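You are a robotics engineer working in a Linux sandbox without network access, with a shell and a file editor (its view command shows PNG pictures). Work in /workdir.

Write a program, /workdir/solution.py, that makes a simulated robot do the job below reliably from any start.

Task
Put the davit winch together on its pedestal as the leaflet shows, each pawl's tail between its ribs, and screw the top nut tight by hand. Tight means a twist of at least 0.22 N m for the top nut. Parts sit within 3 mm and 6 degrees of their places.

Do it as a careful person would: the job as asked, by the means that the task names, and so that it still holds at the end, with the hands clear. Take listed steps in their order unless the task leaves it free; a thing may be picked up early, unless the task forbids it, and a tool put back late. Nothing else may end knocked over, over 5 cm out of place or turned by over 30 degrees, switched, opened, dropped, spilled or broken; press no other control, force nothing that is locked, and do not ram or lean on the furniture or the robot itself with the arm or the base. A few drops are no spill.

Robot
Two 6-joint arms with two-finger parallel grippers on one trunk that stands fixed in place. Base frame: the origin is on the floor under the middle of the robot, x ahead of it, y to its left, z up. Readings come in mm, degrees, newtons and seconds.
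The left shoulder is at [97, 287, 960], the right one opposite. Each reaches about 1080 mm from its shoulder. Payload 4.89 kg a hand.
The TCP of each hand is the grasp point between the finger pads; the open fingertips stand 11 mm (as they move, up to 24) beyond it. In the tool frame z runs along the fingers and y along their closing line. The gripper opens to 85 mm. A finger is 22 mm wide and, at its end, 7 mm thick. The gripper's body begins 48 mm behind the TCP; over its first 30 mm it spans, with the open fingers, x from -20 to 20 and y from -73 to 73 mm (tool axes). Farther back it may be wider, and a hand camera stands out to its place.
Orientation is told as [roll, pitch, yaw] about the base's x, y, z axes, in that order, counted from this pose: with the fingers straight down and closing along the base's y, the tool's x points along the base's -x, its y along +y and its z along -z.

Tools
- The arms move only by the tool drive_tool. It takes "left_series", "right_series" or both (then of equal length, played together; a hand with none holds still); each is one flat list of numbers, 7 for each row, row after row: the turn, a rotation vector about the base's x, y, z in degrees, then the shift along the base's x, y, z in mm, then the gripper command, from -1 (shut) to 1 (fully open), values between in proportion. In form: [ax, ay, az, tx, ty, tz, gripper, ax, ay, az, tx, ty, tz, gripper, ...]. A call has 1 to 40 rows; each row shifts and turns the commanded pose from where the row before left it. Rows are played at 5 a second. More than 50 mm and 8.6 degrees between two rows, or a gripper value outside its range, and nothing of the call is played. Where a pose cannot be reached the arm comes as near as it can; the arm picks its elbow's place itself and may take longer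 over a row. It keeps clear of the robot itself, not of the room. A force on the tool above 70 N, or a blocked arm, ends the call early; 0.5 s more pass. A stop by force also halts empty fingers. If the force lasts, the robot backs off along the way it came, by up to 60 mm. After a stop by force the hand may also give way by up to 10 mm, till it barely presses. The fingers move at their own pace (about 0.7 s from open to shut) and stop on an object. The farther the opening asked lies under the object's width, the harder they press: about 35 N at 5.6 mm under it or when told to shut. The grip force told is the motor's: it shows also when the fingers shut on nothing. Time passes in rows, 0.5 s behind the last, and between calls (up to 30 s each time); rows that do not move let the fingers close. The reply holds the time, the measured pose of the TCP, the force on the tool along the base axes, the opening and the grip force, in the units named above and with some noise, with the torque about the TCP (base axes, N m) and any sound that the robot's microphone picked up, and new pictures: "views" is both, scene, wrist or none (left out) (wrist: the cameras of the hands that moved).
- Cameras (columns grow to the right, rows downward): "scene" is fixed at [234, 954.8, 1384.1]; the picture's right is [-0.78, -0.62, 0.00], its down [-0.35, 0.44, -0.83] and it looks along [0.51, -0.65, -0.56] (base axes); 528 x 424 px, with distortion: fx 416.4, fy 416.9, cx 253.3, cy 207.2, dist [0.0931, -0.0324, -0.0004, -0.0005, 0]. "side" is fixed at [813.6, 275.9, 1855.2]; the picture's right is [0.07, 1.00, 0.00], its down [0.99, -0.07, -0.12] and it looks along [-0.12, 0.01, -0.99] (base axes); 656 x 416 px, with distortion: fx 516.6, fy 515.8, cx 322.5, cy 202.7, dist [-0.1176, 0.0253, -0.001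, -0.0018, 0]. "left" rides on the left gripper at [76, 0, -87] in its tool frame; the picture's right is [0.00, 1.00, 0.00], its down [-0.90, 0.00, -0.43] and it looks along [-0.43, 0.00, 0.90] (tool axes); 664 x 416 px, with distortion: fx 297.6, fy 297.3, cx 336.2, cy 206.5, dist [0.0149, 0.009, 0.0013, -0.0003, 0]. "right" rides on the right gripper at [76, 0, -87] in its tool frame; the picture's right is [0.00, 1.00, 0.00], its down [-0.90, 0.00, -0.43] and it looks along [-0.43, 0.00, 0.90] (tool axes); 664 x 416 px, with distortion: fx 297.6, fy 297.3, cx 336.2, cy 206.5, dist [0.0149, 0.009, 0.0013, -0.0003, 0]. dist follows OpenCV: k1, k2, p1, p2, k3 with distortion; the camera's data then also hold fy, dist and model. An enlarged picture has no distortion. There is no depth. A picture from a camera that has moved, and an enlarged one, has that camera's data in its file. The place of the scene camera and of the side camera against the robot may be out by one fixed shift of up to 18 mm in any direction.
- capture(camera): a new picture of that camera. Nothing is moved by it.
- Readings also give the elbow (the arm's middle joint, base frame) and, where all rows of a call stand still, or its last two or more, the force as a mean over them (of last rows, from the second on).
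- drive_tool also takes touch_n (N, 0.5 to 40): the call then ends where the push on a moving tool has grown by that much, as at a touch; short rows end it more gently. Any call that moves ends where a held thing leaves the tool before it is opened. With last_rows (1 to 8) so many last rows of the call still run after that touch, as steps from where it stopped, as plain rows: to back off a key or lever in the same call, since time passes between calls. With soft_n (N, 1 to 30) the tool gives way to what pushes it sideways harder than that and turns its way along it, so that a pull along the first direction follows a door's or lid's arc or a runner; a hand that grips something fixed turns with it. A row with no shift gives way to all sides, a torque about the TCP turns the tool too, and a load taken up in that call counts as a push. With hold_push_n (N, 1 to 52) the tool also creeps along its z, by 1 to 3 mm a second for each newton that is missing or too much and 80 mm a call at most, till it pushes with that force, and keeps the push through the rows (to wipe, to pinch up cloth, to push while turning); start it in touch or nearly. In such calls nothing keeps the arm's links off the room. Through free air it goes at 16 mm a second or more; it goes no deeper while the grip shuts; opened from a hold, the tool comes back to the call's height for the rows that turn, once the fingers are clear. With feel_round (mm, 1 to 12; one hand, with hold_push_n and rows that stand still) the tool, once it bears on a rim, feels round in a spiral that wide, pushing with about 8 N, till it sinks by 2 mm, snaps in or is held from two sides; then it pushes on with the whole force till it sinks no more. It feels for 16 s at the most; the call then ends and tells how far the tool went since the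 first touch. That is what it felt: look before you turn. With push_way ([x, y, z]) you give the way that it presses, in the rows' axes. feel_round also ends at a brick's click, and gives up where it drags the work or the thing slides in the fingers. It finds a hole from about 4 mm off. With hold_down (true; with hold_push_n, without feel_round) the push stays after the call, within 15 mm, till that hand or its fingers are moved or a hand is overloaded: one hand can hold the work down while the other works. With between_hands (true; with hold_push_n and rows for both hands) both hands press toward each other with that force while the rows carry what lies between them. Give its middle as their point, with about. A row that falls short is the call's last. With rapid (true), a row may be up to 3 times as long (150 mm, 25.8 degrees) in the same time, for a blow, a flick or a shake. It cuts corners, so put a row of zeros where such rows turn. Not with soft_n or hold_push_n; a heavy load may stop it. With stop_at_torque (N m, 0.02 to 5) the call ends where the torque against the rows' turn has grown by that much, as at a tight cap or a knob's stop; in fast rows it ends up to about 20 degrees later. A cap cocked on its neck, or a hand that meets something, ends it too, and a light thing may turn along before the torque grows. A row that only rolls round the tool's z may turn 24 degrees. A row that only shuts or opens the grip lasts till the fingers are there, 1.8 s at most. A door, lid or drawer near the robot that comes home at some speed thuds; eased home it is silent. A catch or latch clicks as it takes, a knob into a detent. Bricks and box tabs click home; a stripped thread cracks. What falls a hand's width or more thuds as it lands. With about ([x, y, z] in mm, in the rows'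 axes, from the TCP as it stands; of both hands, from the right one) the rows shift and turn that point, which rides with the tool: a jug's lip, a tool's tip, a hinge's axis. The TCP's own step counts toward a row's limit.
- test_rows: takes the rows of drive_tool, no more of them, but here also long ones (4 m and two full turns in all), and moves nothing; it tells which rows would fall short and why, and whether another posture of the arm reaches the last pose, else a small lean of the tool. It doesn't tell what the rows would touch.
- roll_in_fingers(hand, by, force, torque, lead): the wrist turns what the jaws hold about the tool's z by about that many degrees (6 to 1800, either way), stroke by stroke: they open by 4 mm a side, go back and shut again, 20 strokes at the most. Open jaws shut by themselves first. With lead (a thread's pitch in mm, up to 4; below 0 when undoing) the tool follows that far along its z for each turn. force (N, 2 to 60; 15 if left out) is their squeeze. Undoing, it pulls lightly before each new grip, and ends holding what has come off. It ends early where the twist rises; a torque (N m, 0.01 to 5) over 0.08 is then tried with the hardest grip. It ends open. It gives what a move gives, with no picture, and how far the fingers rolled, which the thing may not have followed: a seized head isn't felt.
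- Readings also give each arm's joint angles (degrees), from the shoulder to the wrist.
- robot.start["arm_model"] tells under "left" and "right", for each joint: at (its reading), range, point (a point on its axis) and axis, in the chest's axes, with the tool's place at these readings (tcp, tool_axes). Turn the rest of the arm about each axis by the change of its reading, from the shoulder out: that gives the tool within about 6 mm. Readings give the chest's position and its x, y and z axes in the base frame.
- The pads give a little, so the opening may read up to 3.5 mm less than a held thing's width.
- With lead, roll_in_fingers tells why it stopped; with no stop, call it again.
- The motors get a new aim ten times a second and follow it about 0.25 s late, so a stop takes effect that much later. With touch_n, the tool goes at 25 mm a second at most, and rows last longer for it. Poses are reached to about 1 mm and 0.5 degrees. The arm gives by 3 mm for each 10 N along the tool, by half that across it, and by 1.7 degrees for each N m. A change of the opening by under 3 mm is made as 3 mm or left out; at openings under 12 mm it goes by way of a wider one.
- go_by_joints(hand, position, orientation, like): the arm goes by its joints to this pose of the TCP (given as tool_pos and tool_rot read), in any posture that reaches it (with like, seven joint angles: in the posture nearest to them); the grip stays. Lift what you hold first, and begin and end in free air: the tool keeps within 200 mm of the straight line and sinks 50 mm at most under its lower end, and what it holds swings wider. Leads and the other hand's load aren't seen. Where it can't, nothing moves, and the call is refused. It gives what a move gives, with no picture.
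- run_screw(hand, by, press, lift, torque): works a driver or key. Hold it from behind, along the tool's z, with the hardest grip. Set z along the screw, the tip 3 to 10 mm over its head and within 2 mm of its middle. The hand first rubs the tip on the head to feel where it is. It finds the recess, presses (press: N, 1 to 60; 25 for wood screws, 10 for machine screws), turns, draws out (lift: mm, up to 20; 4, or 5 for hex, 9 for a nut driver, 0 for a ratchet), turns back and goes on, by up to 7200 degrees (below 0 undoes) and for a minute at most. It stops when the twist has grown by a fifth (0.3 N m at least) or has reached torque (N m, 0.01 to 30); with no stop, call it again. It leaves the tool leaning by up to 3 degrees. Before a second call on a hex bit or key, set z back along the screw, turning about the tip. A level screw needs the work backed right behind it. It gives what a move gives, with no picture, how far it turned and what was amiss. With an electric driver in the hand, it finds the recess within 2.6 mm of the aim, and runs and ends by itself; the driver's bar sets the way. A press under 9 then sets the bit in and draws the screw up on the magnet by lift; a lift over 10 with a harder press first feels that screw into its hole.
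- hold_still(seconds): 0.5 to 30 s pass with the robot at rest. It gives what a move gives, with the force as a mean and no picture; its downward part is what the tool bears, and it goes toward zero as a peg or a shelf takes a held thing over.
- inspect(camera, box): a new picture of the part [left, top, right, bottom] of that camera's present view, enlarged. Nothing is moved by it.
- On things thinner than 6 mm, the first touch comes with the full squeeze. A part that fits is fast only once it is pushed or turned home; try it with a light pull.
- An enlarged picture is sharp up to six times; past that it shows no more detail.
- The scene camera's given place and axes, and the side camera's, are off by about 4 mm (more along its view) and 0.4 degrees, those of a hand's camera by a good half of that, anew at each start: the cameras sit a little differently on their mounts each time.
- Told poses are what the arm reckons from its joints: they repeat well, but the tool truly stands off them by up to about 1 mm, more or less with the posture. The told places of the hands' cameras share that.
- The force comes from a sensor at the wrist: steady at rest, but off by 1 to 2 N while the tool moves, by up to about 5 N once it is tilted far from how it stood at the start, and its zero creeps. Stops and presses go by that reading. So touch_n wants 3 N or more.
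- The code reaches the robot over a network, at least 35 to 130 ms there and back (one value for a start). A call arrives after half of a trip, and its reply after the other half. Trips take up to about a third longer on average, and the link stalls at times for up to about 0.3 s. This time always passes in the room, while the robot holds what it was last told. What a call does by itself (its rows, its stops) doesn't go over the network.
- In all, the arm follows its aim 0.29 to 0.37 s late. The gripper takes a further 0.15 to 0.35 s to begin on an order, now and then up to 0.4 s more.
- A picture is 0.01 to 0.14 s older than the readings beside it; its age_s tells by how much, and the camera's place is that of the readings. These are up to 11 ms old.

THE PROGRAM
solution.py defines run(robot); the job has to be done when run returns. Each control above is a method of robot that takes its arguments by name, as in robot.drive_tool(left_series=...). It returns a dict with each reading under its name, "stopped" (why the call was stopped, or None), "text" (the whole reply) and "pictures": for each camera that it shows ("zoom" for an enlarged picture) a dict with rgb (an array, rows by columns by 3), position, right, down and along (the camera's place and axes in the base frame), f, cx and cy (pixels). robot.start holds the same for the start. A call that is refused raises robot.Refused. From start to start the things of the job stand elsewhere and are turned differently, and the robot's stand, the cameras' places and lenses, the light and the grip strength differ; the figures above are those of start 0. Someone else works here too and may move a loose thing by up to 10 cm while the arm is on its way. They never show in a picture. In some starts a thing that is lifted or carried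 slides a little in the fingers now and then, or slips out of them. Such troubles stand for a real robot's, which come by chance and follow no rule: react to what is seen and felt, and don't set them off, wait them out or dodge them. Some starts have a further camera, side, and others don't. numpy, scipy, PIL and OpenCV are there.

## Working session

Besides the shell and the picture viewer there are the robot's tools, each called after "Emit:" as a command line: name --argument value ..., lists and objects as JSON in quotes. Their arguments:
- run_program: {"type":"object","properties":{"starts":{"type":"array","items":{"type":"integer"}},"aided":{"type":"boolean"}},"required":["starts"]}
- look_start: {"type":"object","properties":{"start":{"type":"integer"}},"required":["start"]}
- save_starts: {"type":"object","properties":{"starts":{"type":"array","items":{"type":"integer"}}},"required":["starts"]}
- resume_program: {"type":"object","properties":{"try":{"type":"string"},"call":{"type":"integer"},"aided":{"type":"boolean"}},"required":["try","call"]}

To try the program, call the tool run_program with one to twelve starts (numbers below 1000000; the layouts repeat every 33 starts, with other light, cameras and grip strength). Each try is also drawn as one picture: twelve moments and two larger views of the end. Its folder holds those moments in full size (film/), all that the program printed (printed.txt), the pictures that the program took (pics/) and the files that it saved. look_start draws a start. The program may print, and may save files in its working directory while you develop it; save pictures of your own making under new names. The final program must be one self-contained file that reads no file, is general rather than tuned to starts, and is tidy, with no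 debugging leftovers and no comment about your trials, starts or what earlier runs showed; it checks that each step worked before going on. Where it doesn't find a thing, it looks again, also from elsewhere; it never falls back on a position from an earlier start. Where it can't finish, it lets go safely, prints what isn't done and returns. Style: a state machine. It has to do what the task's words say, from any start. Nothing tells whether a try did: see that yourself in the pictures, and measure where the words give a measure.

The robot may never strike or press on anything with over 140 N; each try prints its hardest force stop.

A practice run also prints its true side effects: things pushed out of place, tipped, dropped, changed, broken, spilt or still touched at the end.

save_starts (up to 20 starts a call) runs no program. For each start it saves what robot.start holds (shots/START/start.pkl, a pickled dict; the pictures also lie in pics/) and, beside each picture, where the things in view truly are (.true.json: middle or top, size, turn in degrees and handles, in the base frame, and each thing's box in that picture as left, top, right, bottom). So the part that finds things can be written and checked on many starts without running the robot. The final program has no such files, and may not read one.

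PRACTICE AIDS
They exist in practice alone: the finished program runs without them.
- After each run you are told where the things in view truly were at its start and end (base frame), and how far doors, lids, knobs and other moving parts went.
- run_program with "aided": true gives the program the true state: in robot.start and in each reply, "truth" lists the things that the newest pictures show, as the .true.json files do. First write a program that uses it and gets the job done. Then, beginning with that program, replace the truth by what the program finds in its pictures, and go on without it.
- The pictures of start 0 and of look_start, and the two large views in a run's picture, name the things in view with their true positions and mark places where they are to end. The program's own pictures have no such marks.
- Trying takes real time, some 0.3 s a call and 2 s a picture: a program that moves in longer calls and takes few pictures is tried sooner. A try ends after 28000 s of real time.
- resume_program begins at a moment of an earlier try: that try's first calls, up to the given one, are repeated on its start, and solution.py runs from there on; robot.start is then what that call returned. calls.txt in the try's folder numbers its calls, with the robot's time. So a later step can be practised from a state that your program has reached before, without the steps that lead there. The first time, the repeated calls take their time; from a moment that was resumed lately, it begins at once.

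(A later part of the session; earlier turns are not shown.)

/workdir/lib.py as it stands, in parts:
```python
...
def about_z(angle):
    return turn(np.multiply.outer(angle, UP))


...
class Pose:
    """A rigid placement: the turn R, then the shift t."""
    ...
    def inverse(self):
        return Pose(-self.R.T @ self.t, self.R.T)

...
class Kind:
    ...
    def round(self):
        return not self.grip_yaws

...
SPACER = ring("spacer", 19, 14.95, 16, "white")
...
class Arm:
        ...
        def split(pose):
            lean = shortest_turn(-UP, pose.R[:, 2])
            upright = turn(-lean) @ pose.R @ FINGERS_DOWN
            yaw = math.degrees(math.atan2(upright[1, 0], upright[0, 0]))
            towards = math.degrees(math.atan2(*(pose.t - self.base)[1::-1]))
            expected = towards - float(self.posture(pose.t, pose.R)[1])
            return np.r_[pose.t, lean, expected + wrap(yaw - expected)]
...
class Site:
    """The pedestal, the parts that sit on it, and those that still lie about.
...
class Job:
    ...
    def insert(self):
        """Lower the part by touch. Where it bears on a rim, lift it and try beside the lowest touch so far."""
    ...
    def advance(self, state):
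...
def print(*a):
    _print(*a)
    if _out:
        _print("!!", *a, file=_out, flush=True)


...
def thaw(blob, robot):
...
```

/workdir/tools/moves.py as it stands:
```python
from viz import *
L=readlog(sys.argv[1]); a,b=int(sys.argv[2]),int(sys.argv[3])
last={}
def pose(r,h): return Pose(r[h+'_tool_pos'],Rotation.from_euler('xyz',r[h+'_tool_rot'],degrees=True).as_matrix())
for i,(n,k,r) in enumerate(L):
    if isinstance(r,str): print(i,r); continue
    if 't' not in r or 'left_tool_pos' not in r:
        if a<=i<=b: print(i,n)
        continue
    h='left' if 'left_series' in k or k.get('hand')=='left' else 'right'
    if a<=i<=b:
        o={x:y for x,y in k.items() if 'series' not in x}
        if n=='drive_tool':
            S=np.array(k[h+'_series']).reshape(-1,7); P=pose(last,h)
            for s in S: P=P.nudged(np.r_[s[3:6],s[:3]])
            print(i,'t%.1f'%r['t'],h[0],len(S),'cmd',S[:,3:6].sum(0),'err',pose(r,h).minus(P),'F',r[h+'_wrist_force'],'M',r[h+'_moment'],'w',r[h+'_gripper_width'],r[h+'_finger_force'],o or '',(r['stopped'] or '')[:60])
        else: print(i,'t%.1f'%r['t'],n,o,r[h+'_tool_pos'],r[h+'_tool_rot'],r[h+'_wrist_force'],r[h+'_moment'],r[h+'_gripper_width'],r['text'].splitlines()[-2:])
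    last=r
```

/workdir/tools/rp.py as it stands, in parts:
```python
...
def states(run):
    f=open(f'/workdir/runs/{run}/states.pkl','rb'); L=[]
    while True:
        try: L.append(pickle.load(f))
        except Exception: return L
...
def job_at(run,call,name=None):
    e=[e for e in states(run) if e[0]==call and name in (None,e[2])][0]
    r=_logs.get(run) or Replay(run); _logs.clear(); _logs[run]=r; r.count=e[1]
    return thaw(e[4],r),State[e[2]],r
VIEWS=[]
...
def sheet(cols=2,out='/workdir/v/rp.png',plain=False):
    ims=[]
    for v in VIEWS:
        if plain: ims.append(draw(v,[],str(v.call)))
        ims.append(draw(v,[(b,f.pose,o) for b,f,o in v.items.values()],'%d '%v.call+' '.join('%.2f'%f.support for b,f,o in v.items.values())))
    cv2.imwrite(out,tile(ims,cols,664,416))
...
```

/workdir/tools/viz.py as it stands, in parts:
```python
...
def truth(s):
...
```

```bash
cd /workdir; grep -v "pedestal\|CHOOSE" runs/036_start70/trace.txt | sed 's/stopped in row \([0-9]*\).*/stop \1/; s/  */ /g' | cut -c1-130; cd tools; python3 moves.py 036_start70 10 30 | cut -c1-200
```

```text
[274] t0 VERIFY drum
 sits 0.86 [ 0.18 0.06 4.39 0.18 1.17 -2.88]
 sits 0.88 [ 0.5 -0.05 3.41 0.55 0.64 0.02]
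 sits 0.91 [0.52 0.08 3.68 0.54 0.95 0. ]
[280] t636 PRESS drum
 pressed [ 1.99 0.36 -0.03 0.48 -0.16 0.1 ] (0.10 -1.70 5.50) stop 13
[287] t656 VERIFY drum
 sits 0.85 [ 0.59 -0.13 0.85 -0.49 0.46 3.17]
[289] t658 INSPECT lower jaw
 ((1.03 [-0.04 0.99 0.45] 0.12) (1.03 [-0.04 0.97 0.43] 0.16) (1.03 [-0.04 0.97 0.43] 0.16))
[292] t668 APPROACH lower jaw
 left lean 0.00 cost 1.00 drop 0.00 
 ((1.03 0.99 1.41) (1.03 0.99 1.15) (1.03 0.99 1.15) (1.02 0.99 1.24) (0.72 0.70 2.65) (0.49 0.39 11.03))
 at [ 96.38 174.26 16.77] tilt 0.14
[295] t673 GRASP lower jaw
 left lean 10.00 cost 0.81 drop 0.00 
 miss [22.2 3.28 -0.72 -0.18 -0.12 0.3 ] (-0.30 0.20 0.40) stop 17
!! GRASP: the fingers met something on their way to the lower jaw
[299] t682 RECOVER lower jaw
[299] t682 INSPECT lower jaw
 ((1.01 [1.8 0.05 0.27] 0.26) (1.00 [1.87 0.06 0.13] 0.27) (0.99 [1.84 0.02 0.21] 0.27))
[301] t685 APPROACH lower jaw
 left lean 10.00 cost 1.19 drop 0.00 
 ((1.01 0.87 0.98) (1.00 0.71 0.58) (0.99 0.95 0.80) (0.97 1.02 1.18) (0.97 1.02 1.18) (0.92 0.74 0.64))
 at [ 98.51 174.27 16.8 ] tilt 0.09
[303] t687 GRASP lower jaw
 left lean 10.00 cost 1.14 drop 0.00 
 miss [-0.23 -0.68 -0.39 0.06 -0.12 -0.01] (-1.40 0.40 -0.10) None
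 width 83.20 35.90 (-1.60 0.20 0.30)
 width 83.20 (-1.00 0.10 -0.60)
[308] t699 ALIGN lower jaw
 held 0.97 [ 0.48 -0.52 -0.59 -0.01 0.05 -0. ] [0.07 0.04 0.14 0.22 0.22 3. ]
 guide 0.80 [ 0.54 0.51 -0.25 0.12 0.06 -0. ]
 seat [ 1.75 0.23 0.64 0. -0. -0.04]
[311] t703 INSERT lower jaw
 short [-0.22 -0.37 24.55] [ 0.28 -0.67 0.55 -0.14 -0.22 -0.02] (-1.00 0.00 3.20) None
[313] t708 RELEASE lower jaw
[315] t711 VERIFY lower jaw
 sits 0.78 [ 0.23 -0.45 0.52 0.23 -2.11 -2.14]
!! real time 103 cpu 5
10 inspect
11 t651.1 r 12 cmd [  1.41   0.84 -45.37] err [ 0.39  0.66 -0.13 -0.14 -0.04  0.1 ] F [0.3, -0.2, -0.3] M [0.05, 0.04, -0.02] w 42.9 0.1 {'touch_n': 5.0} 
12 t654.6 r 13 cmd [ -0.39  -0.66 -29.57] err [ 1.99  0.36 19.97  0.48 -0.16  0.1 ] F [0.1, -1.7, 5.5] M [0.01, -0.13, -0.02] w 38.4 3.9 {'touch_n': 32} stopped in row 13 (right hand): the force on th
13 t656.1 r 4 cmd [-1.99 -0.36 45.03] err [-0.81 -0.54 -1.33 -0.22  0.01 -0.3 ] F [0.3, -0.5, -1.2] M [0.09, 0.05, -0.03] w 43.5 0.1  
14 t658.0 r 6 cmd [-11.09 -16.16  51.48] err [-0.31 -0.24 -0.48  0.14  0.24  0.1 ] F [0.0, 0.0, -1.4] M [0.14, -0.06, -0.07] w 43.5 0.1  
15 inspect
16 t663.4 r 21 cmd [-376.3 -475.8  141.3] err [-0.2  1.1 -0.8 -0.1  0.2  0.1] F [0.3, -0.5, -0.2] M [0.1, 0.05, -0.03] w 43.5 0.1  
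17 t668.3 l 21 cmd [ 487.32 -316.4  -214.72] err [ 0.68 -0.3  -0.88  0.17  0.26 -0.15] F [-0.1, 0.6, 0.3] M [-0.08, -0.03, 0.0] w 55.7 0.0  
18 inspect
19 t670.6 l 3 cmd [0. 0. 0.] err [-0.2  0.   0.2  0.   0.   0. ] F [-0.4, 0.6, 0.1] M [-0.07, -0.07, 0.01] w 85.1 0.1  
20 t672.9 l 8 cmd [-21.33 -20.9  -86.66] err [-0.07 -0.1   0.56 -0.24  0.04  0.13] F [-0.4, 0.7, -0.2] M [-0.1, -0.07, 0.0] w 85.1 0.0  
21 inspect
22 t675.8 l 9 cmd [-6.9  14.44 -1.87] err [-0.5   0.16 -0.23 -0.28 -0.15  0.11] F [-1.0, -0.4, 0.2] M [0.06, -0.14, 0.01] w 85.1 0.1  
23 t677.1 l 3 cmd [ 0.5  -0.16  0.23] err [ 0.1  -0.44  0.67  0.   -0.    0.1 ] F [-1.2, -0.2, 0.3] M [0.02, -0.16, 0.01] w 85.1 0.1  
24 t678.3 l 3 cmd [-0.06  0.26 -0.4 ] err [-0.14 -0.16 -0.4   0.    0.    0.  ] F [-0.8, -0.1, 0.6] M [0.0, -0.1, 0.0] w 85.1 0.0  
25 t682.2 l 22 cmd [ 25.8    4.28 -44.92] err [-22.2   -3.28   0.72   0.18   0.12  -0.3 ] F [-0.3, 0.2, 0.4] M [-0.03, -0.02, 0.0] w 85.1 0.1 {'touch_n': 5.0} stopped in row 17 (left hand): the force 
26 t684.6 l 8 cmd [-75.33 -23.96  88.71] err [-0.37  0.07 -0.51 -0.22 -0.06 -0.09] F [-1.0, -0.6, 0.5] M [0.09, -0.03, 0.05] w 85.1 0.1  
27 inspect
28 t687.3 l 7 cmd [ 74.71  19.89 -40.45] err [ 0.39  0.11 -0.05  0.28 -0.2   0.22] F [-0.6, -0.2, 0.1] M [0.02, -0.08, 0.01] w 85.1 0.0  
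29 inspect
30 t689.1 l 3 cmd [ 0.78 -2.45 -0.1 ] err [-0.08 -0.05 -0.2  -0.06  0.12 -0.49] F [-0.9, 0.1, 0.2] M [-0.02, -0.11, -0.01] w 85.1 0.1  
```

```bash
cd /workdir/tools; cat > /tmp/a.py <<'E'
import sys,time; sys.path.insert(0,'/workdir/tools')
from rp import *
import glob,os
def true_bench(s):
    T=truth(s); sp=[p for k,p,t in T if k is SPACER][0]; return Pose(sp.t-(0,0,9),sp.R@about_z(90))@Pose((44.5,282,0))
if __name__=='__main__':
  for run in sorted(glob.glob('/workdir/runs/03[345]_*')):
    run=os.path.basename(run); S=states(run); e=[e for e in S if e[2]=='CHOOSE'][0]
    job=thaw(e[4],None); B=true_bench(int(run.split('start')[1]))
    print(run,(B.inverse()@job.site.bench).t[:2].round(1),round((B.inverse()@job.site.bench).yaw,1),'ped',(B.inverse()@job.site.pedestal).t[:2].round(0))
E
cp /tmp/a.py bench.py; python3 bench.py; cat > /tmp/b.py <<'E'
import sys,time; sys.path.insert(0,'/workdir/tools')
from bench import *
run='035_start70'; e=[e for e in states(run) if e[2]=='SURVEY'][0]
job,st,r=job_at(run,e[0],'SURVEY'); Site.spot=lambda *a,**k:None
job.advance(st); B=true_bench(70)
for v in VIEWS:
    for b,f,o in v.items.values(): print(round(f.support,2),(B.inverse()@f.pose).t.round(1),round((B.inverse()@f.pose).yaw,1),np.diag(f.cov)[[0,1,5]]**.5)
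sheet(3)
E
python3 /tmp/b.py
```

```text
033_start10 [0.9 1.2] 0.1 ped [-26.   6.]
033_start17 [0.1 0.2] -0.1 ped [-2. 12.]
033_start2 [0.5 0.2] -0.0 ped [-24.  -1.]
033_start20 [ 0.8 -0.5] -0.1 ped [-18.   1.]
033_start21 [ 0.3 -0.5] -0.0 ped [-37.   1.]
033_start28 [ 1.5 -0.1] 0.1 ped [26.  2.]
033_start32 [0.3 0.2] -0.0 ped [ 0. 10.]
033_start4 [ 3.  -1.1] -0.4 ped [ -2. -11.]
033_start6 [-0.2 -0.3] -0.0 ped [ 4. -7.]
033_start7 [0.7 0.4] -0.0 ped [18.  7.]
033_start8 [1.  0.1] -0.0 ped [  9. -12.]
033_start9 [ 0.8 -0. ] 0.0 ped [15. 18.]
034_start37 [ 3.4 -0.1] -0.4 ped [ -2. -11.]
034_start41 [0.7 0.2] -0.1 ped [  8. -12.]
034_start44 [-0.5  0.2] -0.0 ped [-16.  -5.]
034_start45 [ 0.7 -0.2] 0.0 ped [ 31. -10.]
034_start46 [ 1.  -0.2] -0.0 ped [-31.   5.]
034_start47 [1.1 0.6] -0.0 ped [-14.  -5.]
034_start48 [0.  0.1] -0.0 ped [-5. 11.]
034_start49 [ 0.5 -0.3] -0.1 ped [10. -1.]
034_start51 [ 1.1 -0.3] -0.0 ped [15.  6.]
034_start52 [0.7 0. ] -0.1 ped [14.  3.]
034_start55 [0.2 0.2] -0.0 ped [  3. -13.]
034_start56 [-0.3  0.2] -0.0 ped [-24. -10.]
035_start70 [3. 0.] -0.4 ped [ -2. -10.]
035_start74 [0.4 0.1] -0.1 ped [  8. -12.]
035_start77 [ 1.  -0.4] -0.1 ped [-16.  -6.]
035_start78 [0.4 0. ] -0.1 ped [ 31. -10.]
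      ()
0.99 [ 3.3  0.1 -0. ] -0.5 [0.39 0.11 0.07]
0.99 [2.9 0.3 0. ] -0.4 [0.38 0.1  0.07]
0.99 [ 2.9 -0.  -0.2] -0.4 [0.28 0.11 0.07]
0.96 [ 2.9 -0.3 -0. ] -0.5 [0.33 0.12 0.08]
0.9 [ 9.9  1.3 -0.3] -2.1 [0.35 0.12 0.09]
0.9 [ 9.3  1.  -0.1] -2.1 [0.28 0.11 0.06]
0.75 [9.6 1.4 0. ] -2.0 [0.49 0.12 0.09]
0.73 [ 9.3  1.4 -0. ] -2.1 [0.47 0.14 0.09]
```

View /workdir/v/rp.png

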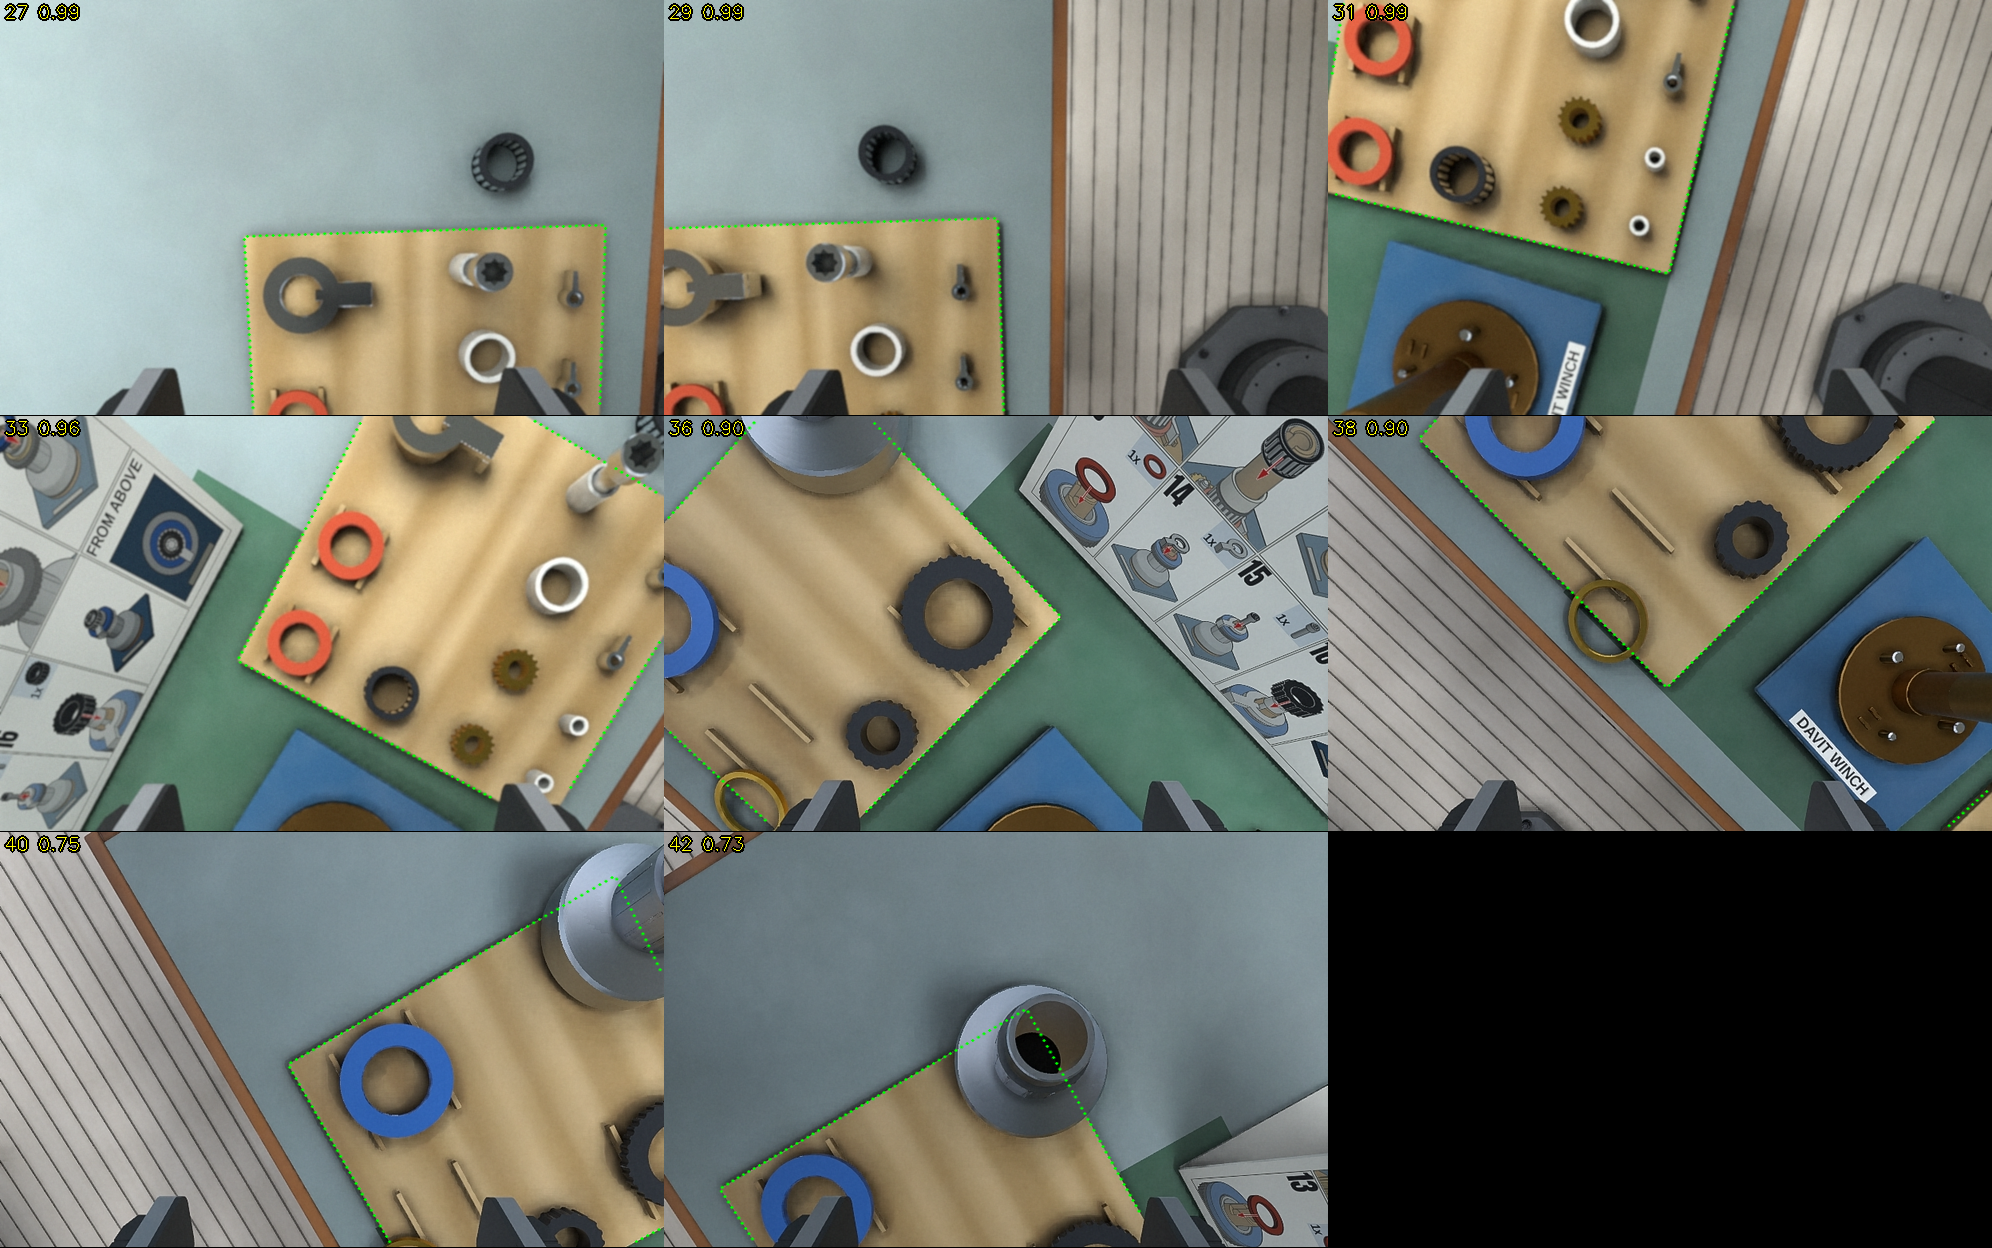

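```bash
cd /workdir; ls; wc -l src/*.py; cat build.sh
```

```text
__pycache__
build.sh
lib.py
pics
runs
shots
solution.py
src
start0
tools
v
   219 src/a_geometry.py
   263 src/b_parts.py
   244 src/c_vision.py
   223 src/d_robot.py
   282 src/e_site.py
   239 src/f_plan.py
   546 src/g_job.py
   138 src/zz_dev.py
  2154 total
#!/bin/bash
# usage: build.sh [final | extra.py ...] ; dev builds append src/zz_dev.py and extras
cd /workdir
cat src/[a-y]_*.py src/zz_dev.py > lib.py
if [ "$1" = final ]; then cat src/[a-y]_*.py | grep -v '^ *trace(' > solution.py; else cat lib.py "$@" > solution.py; fi
python3 -m py_compile solution.py
```

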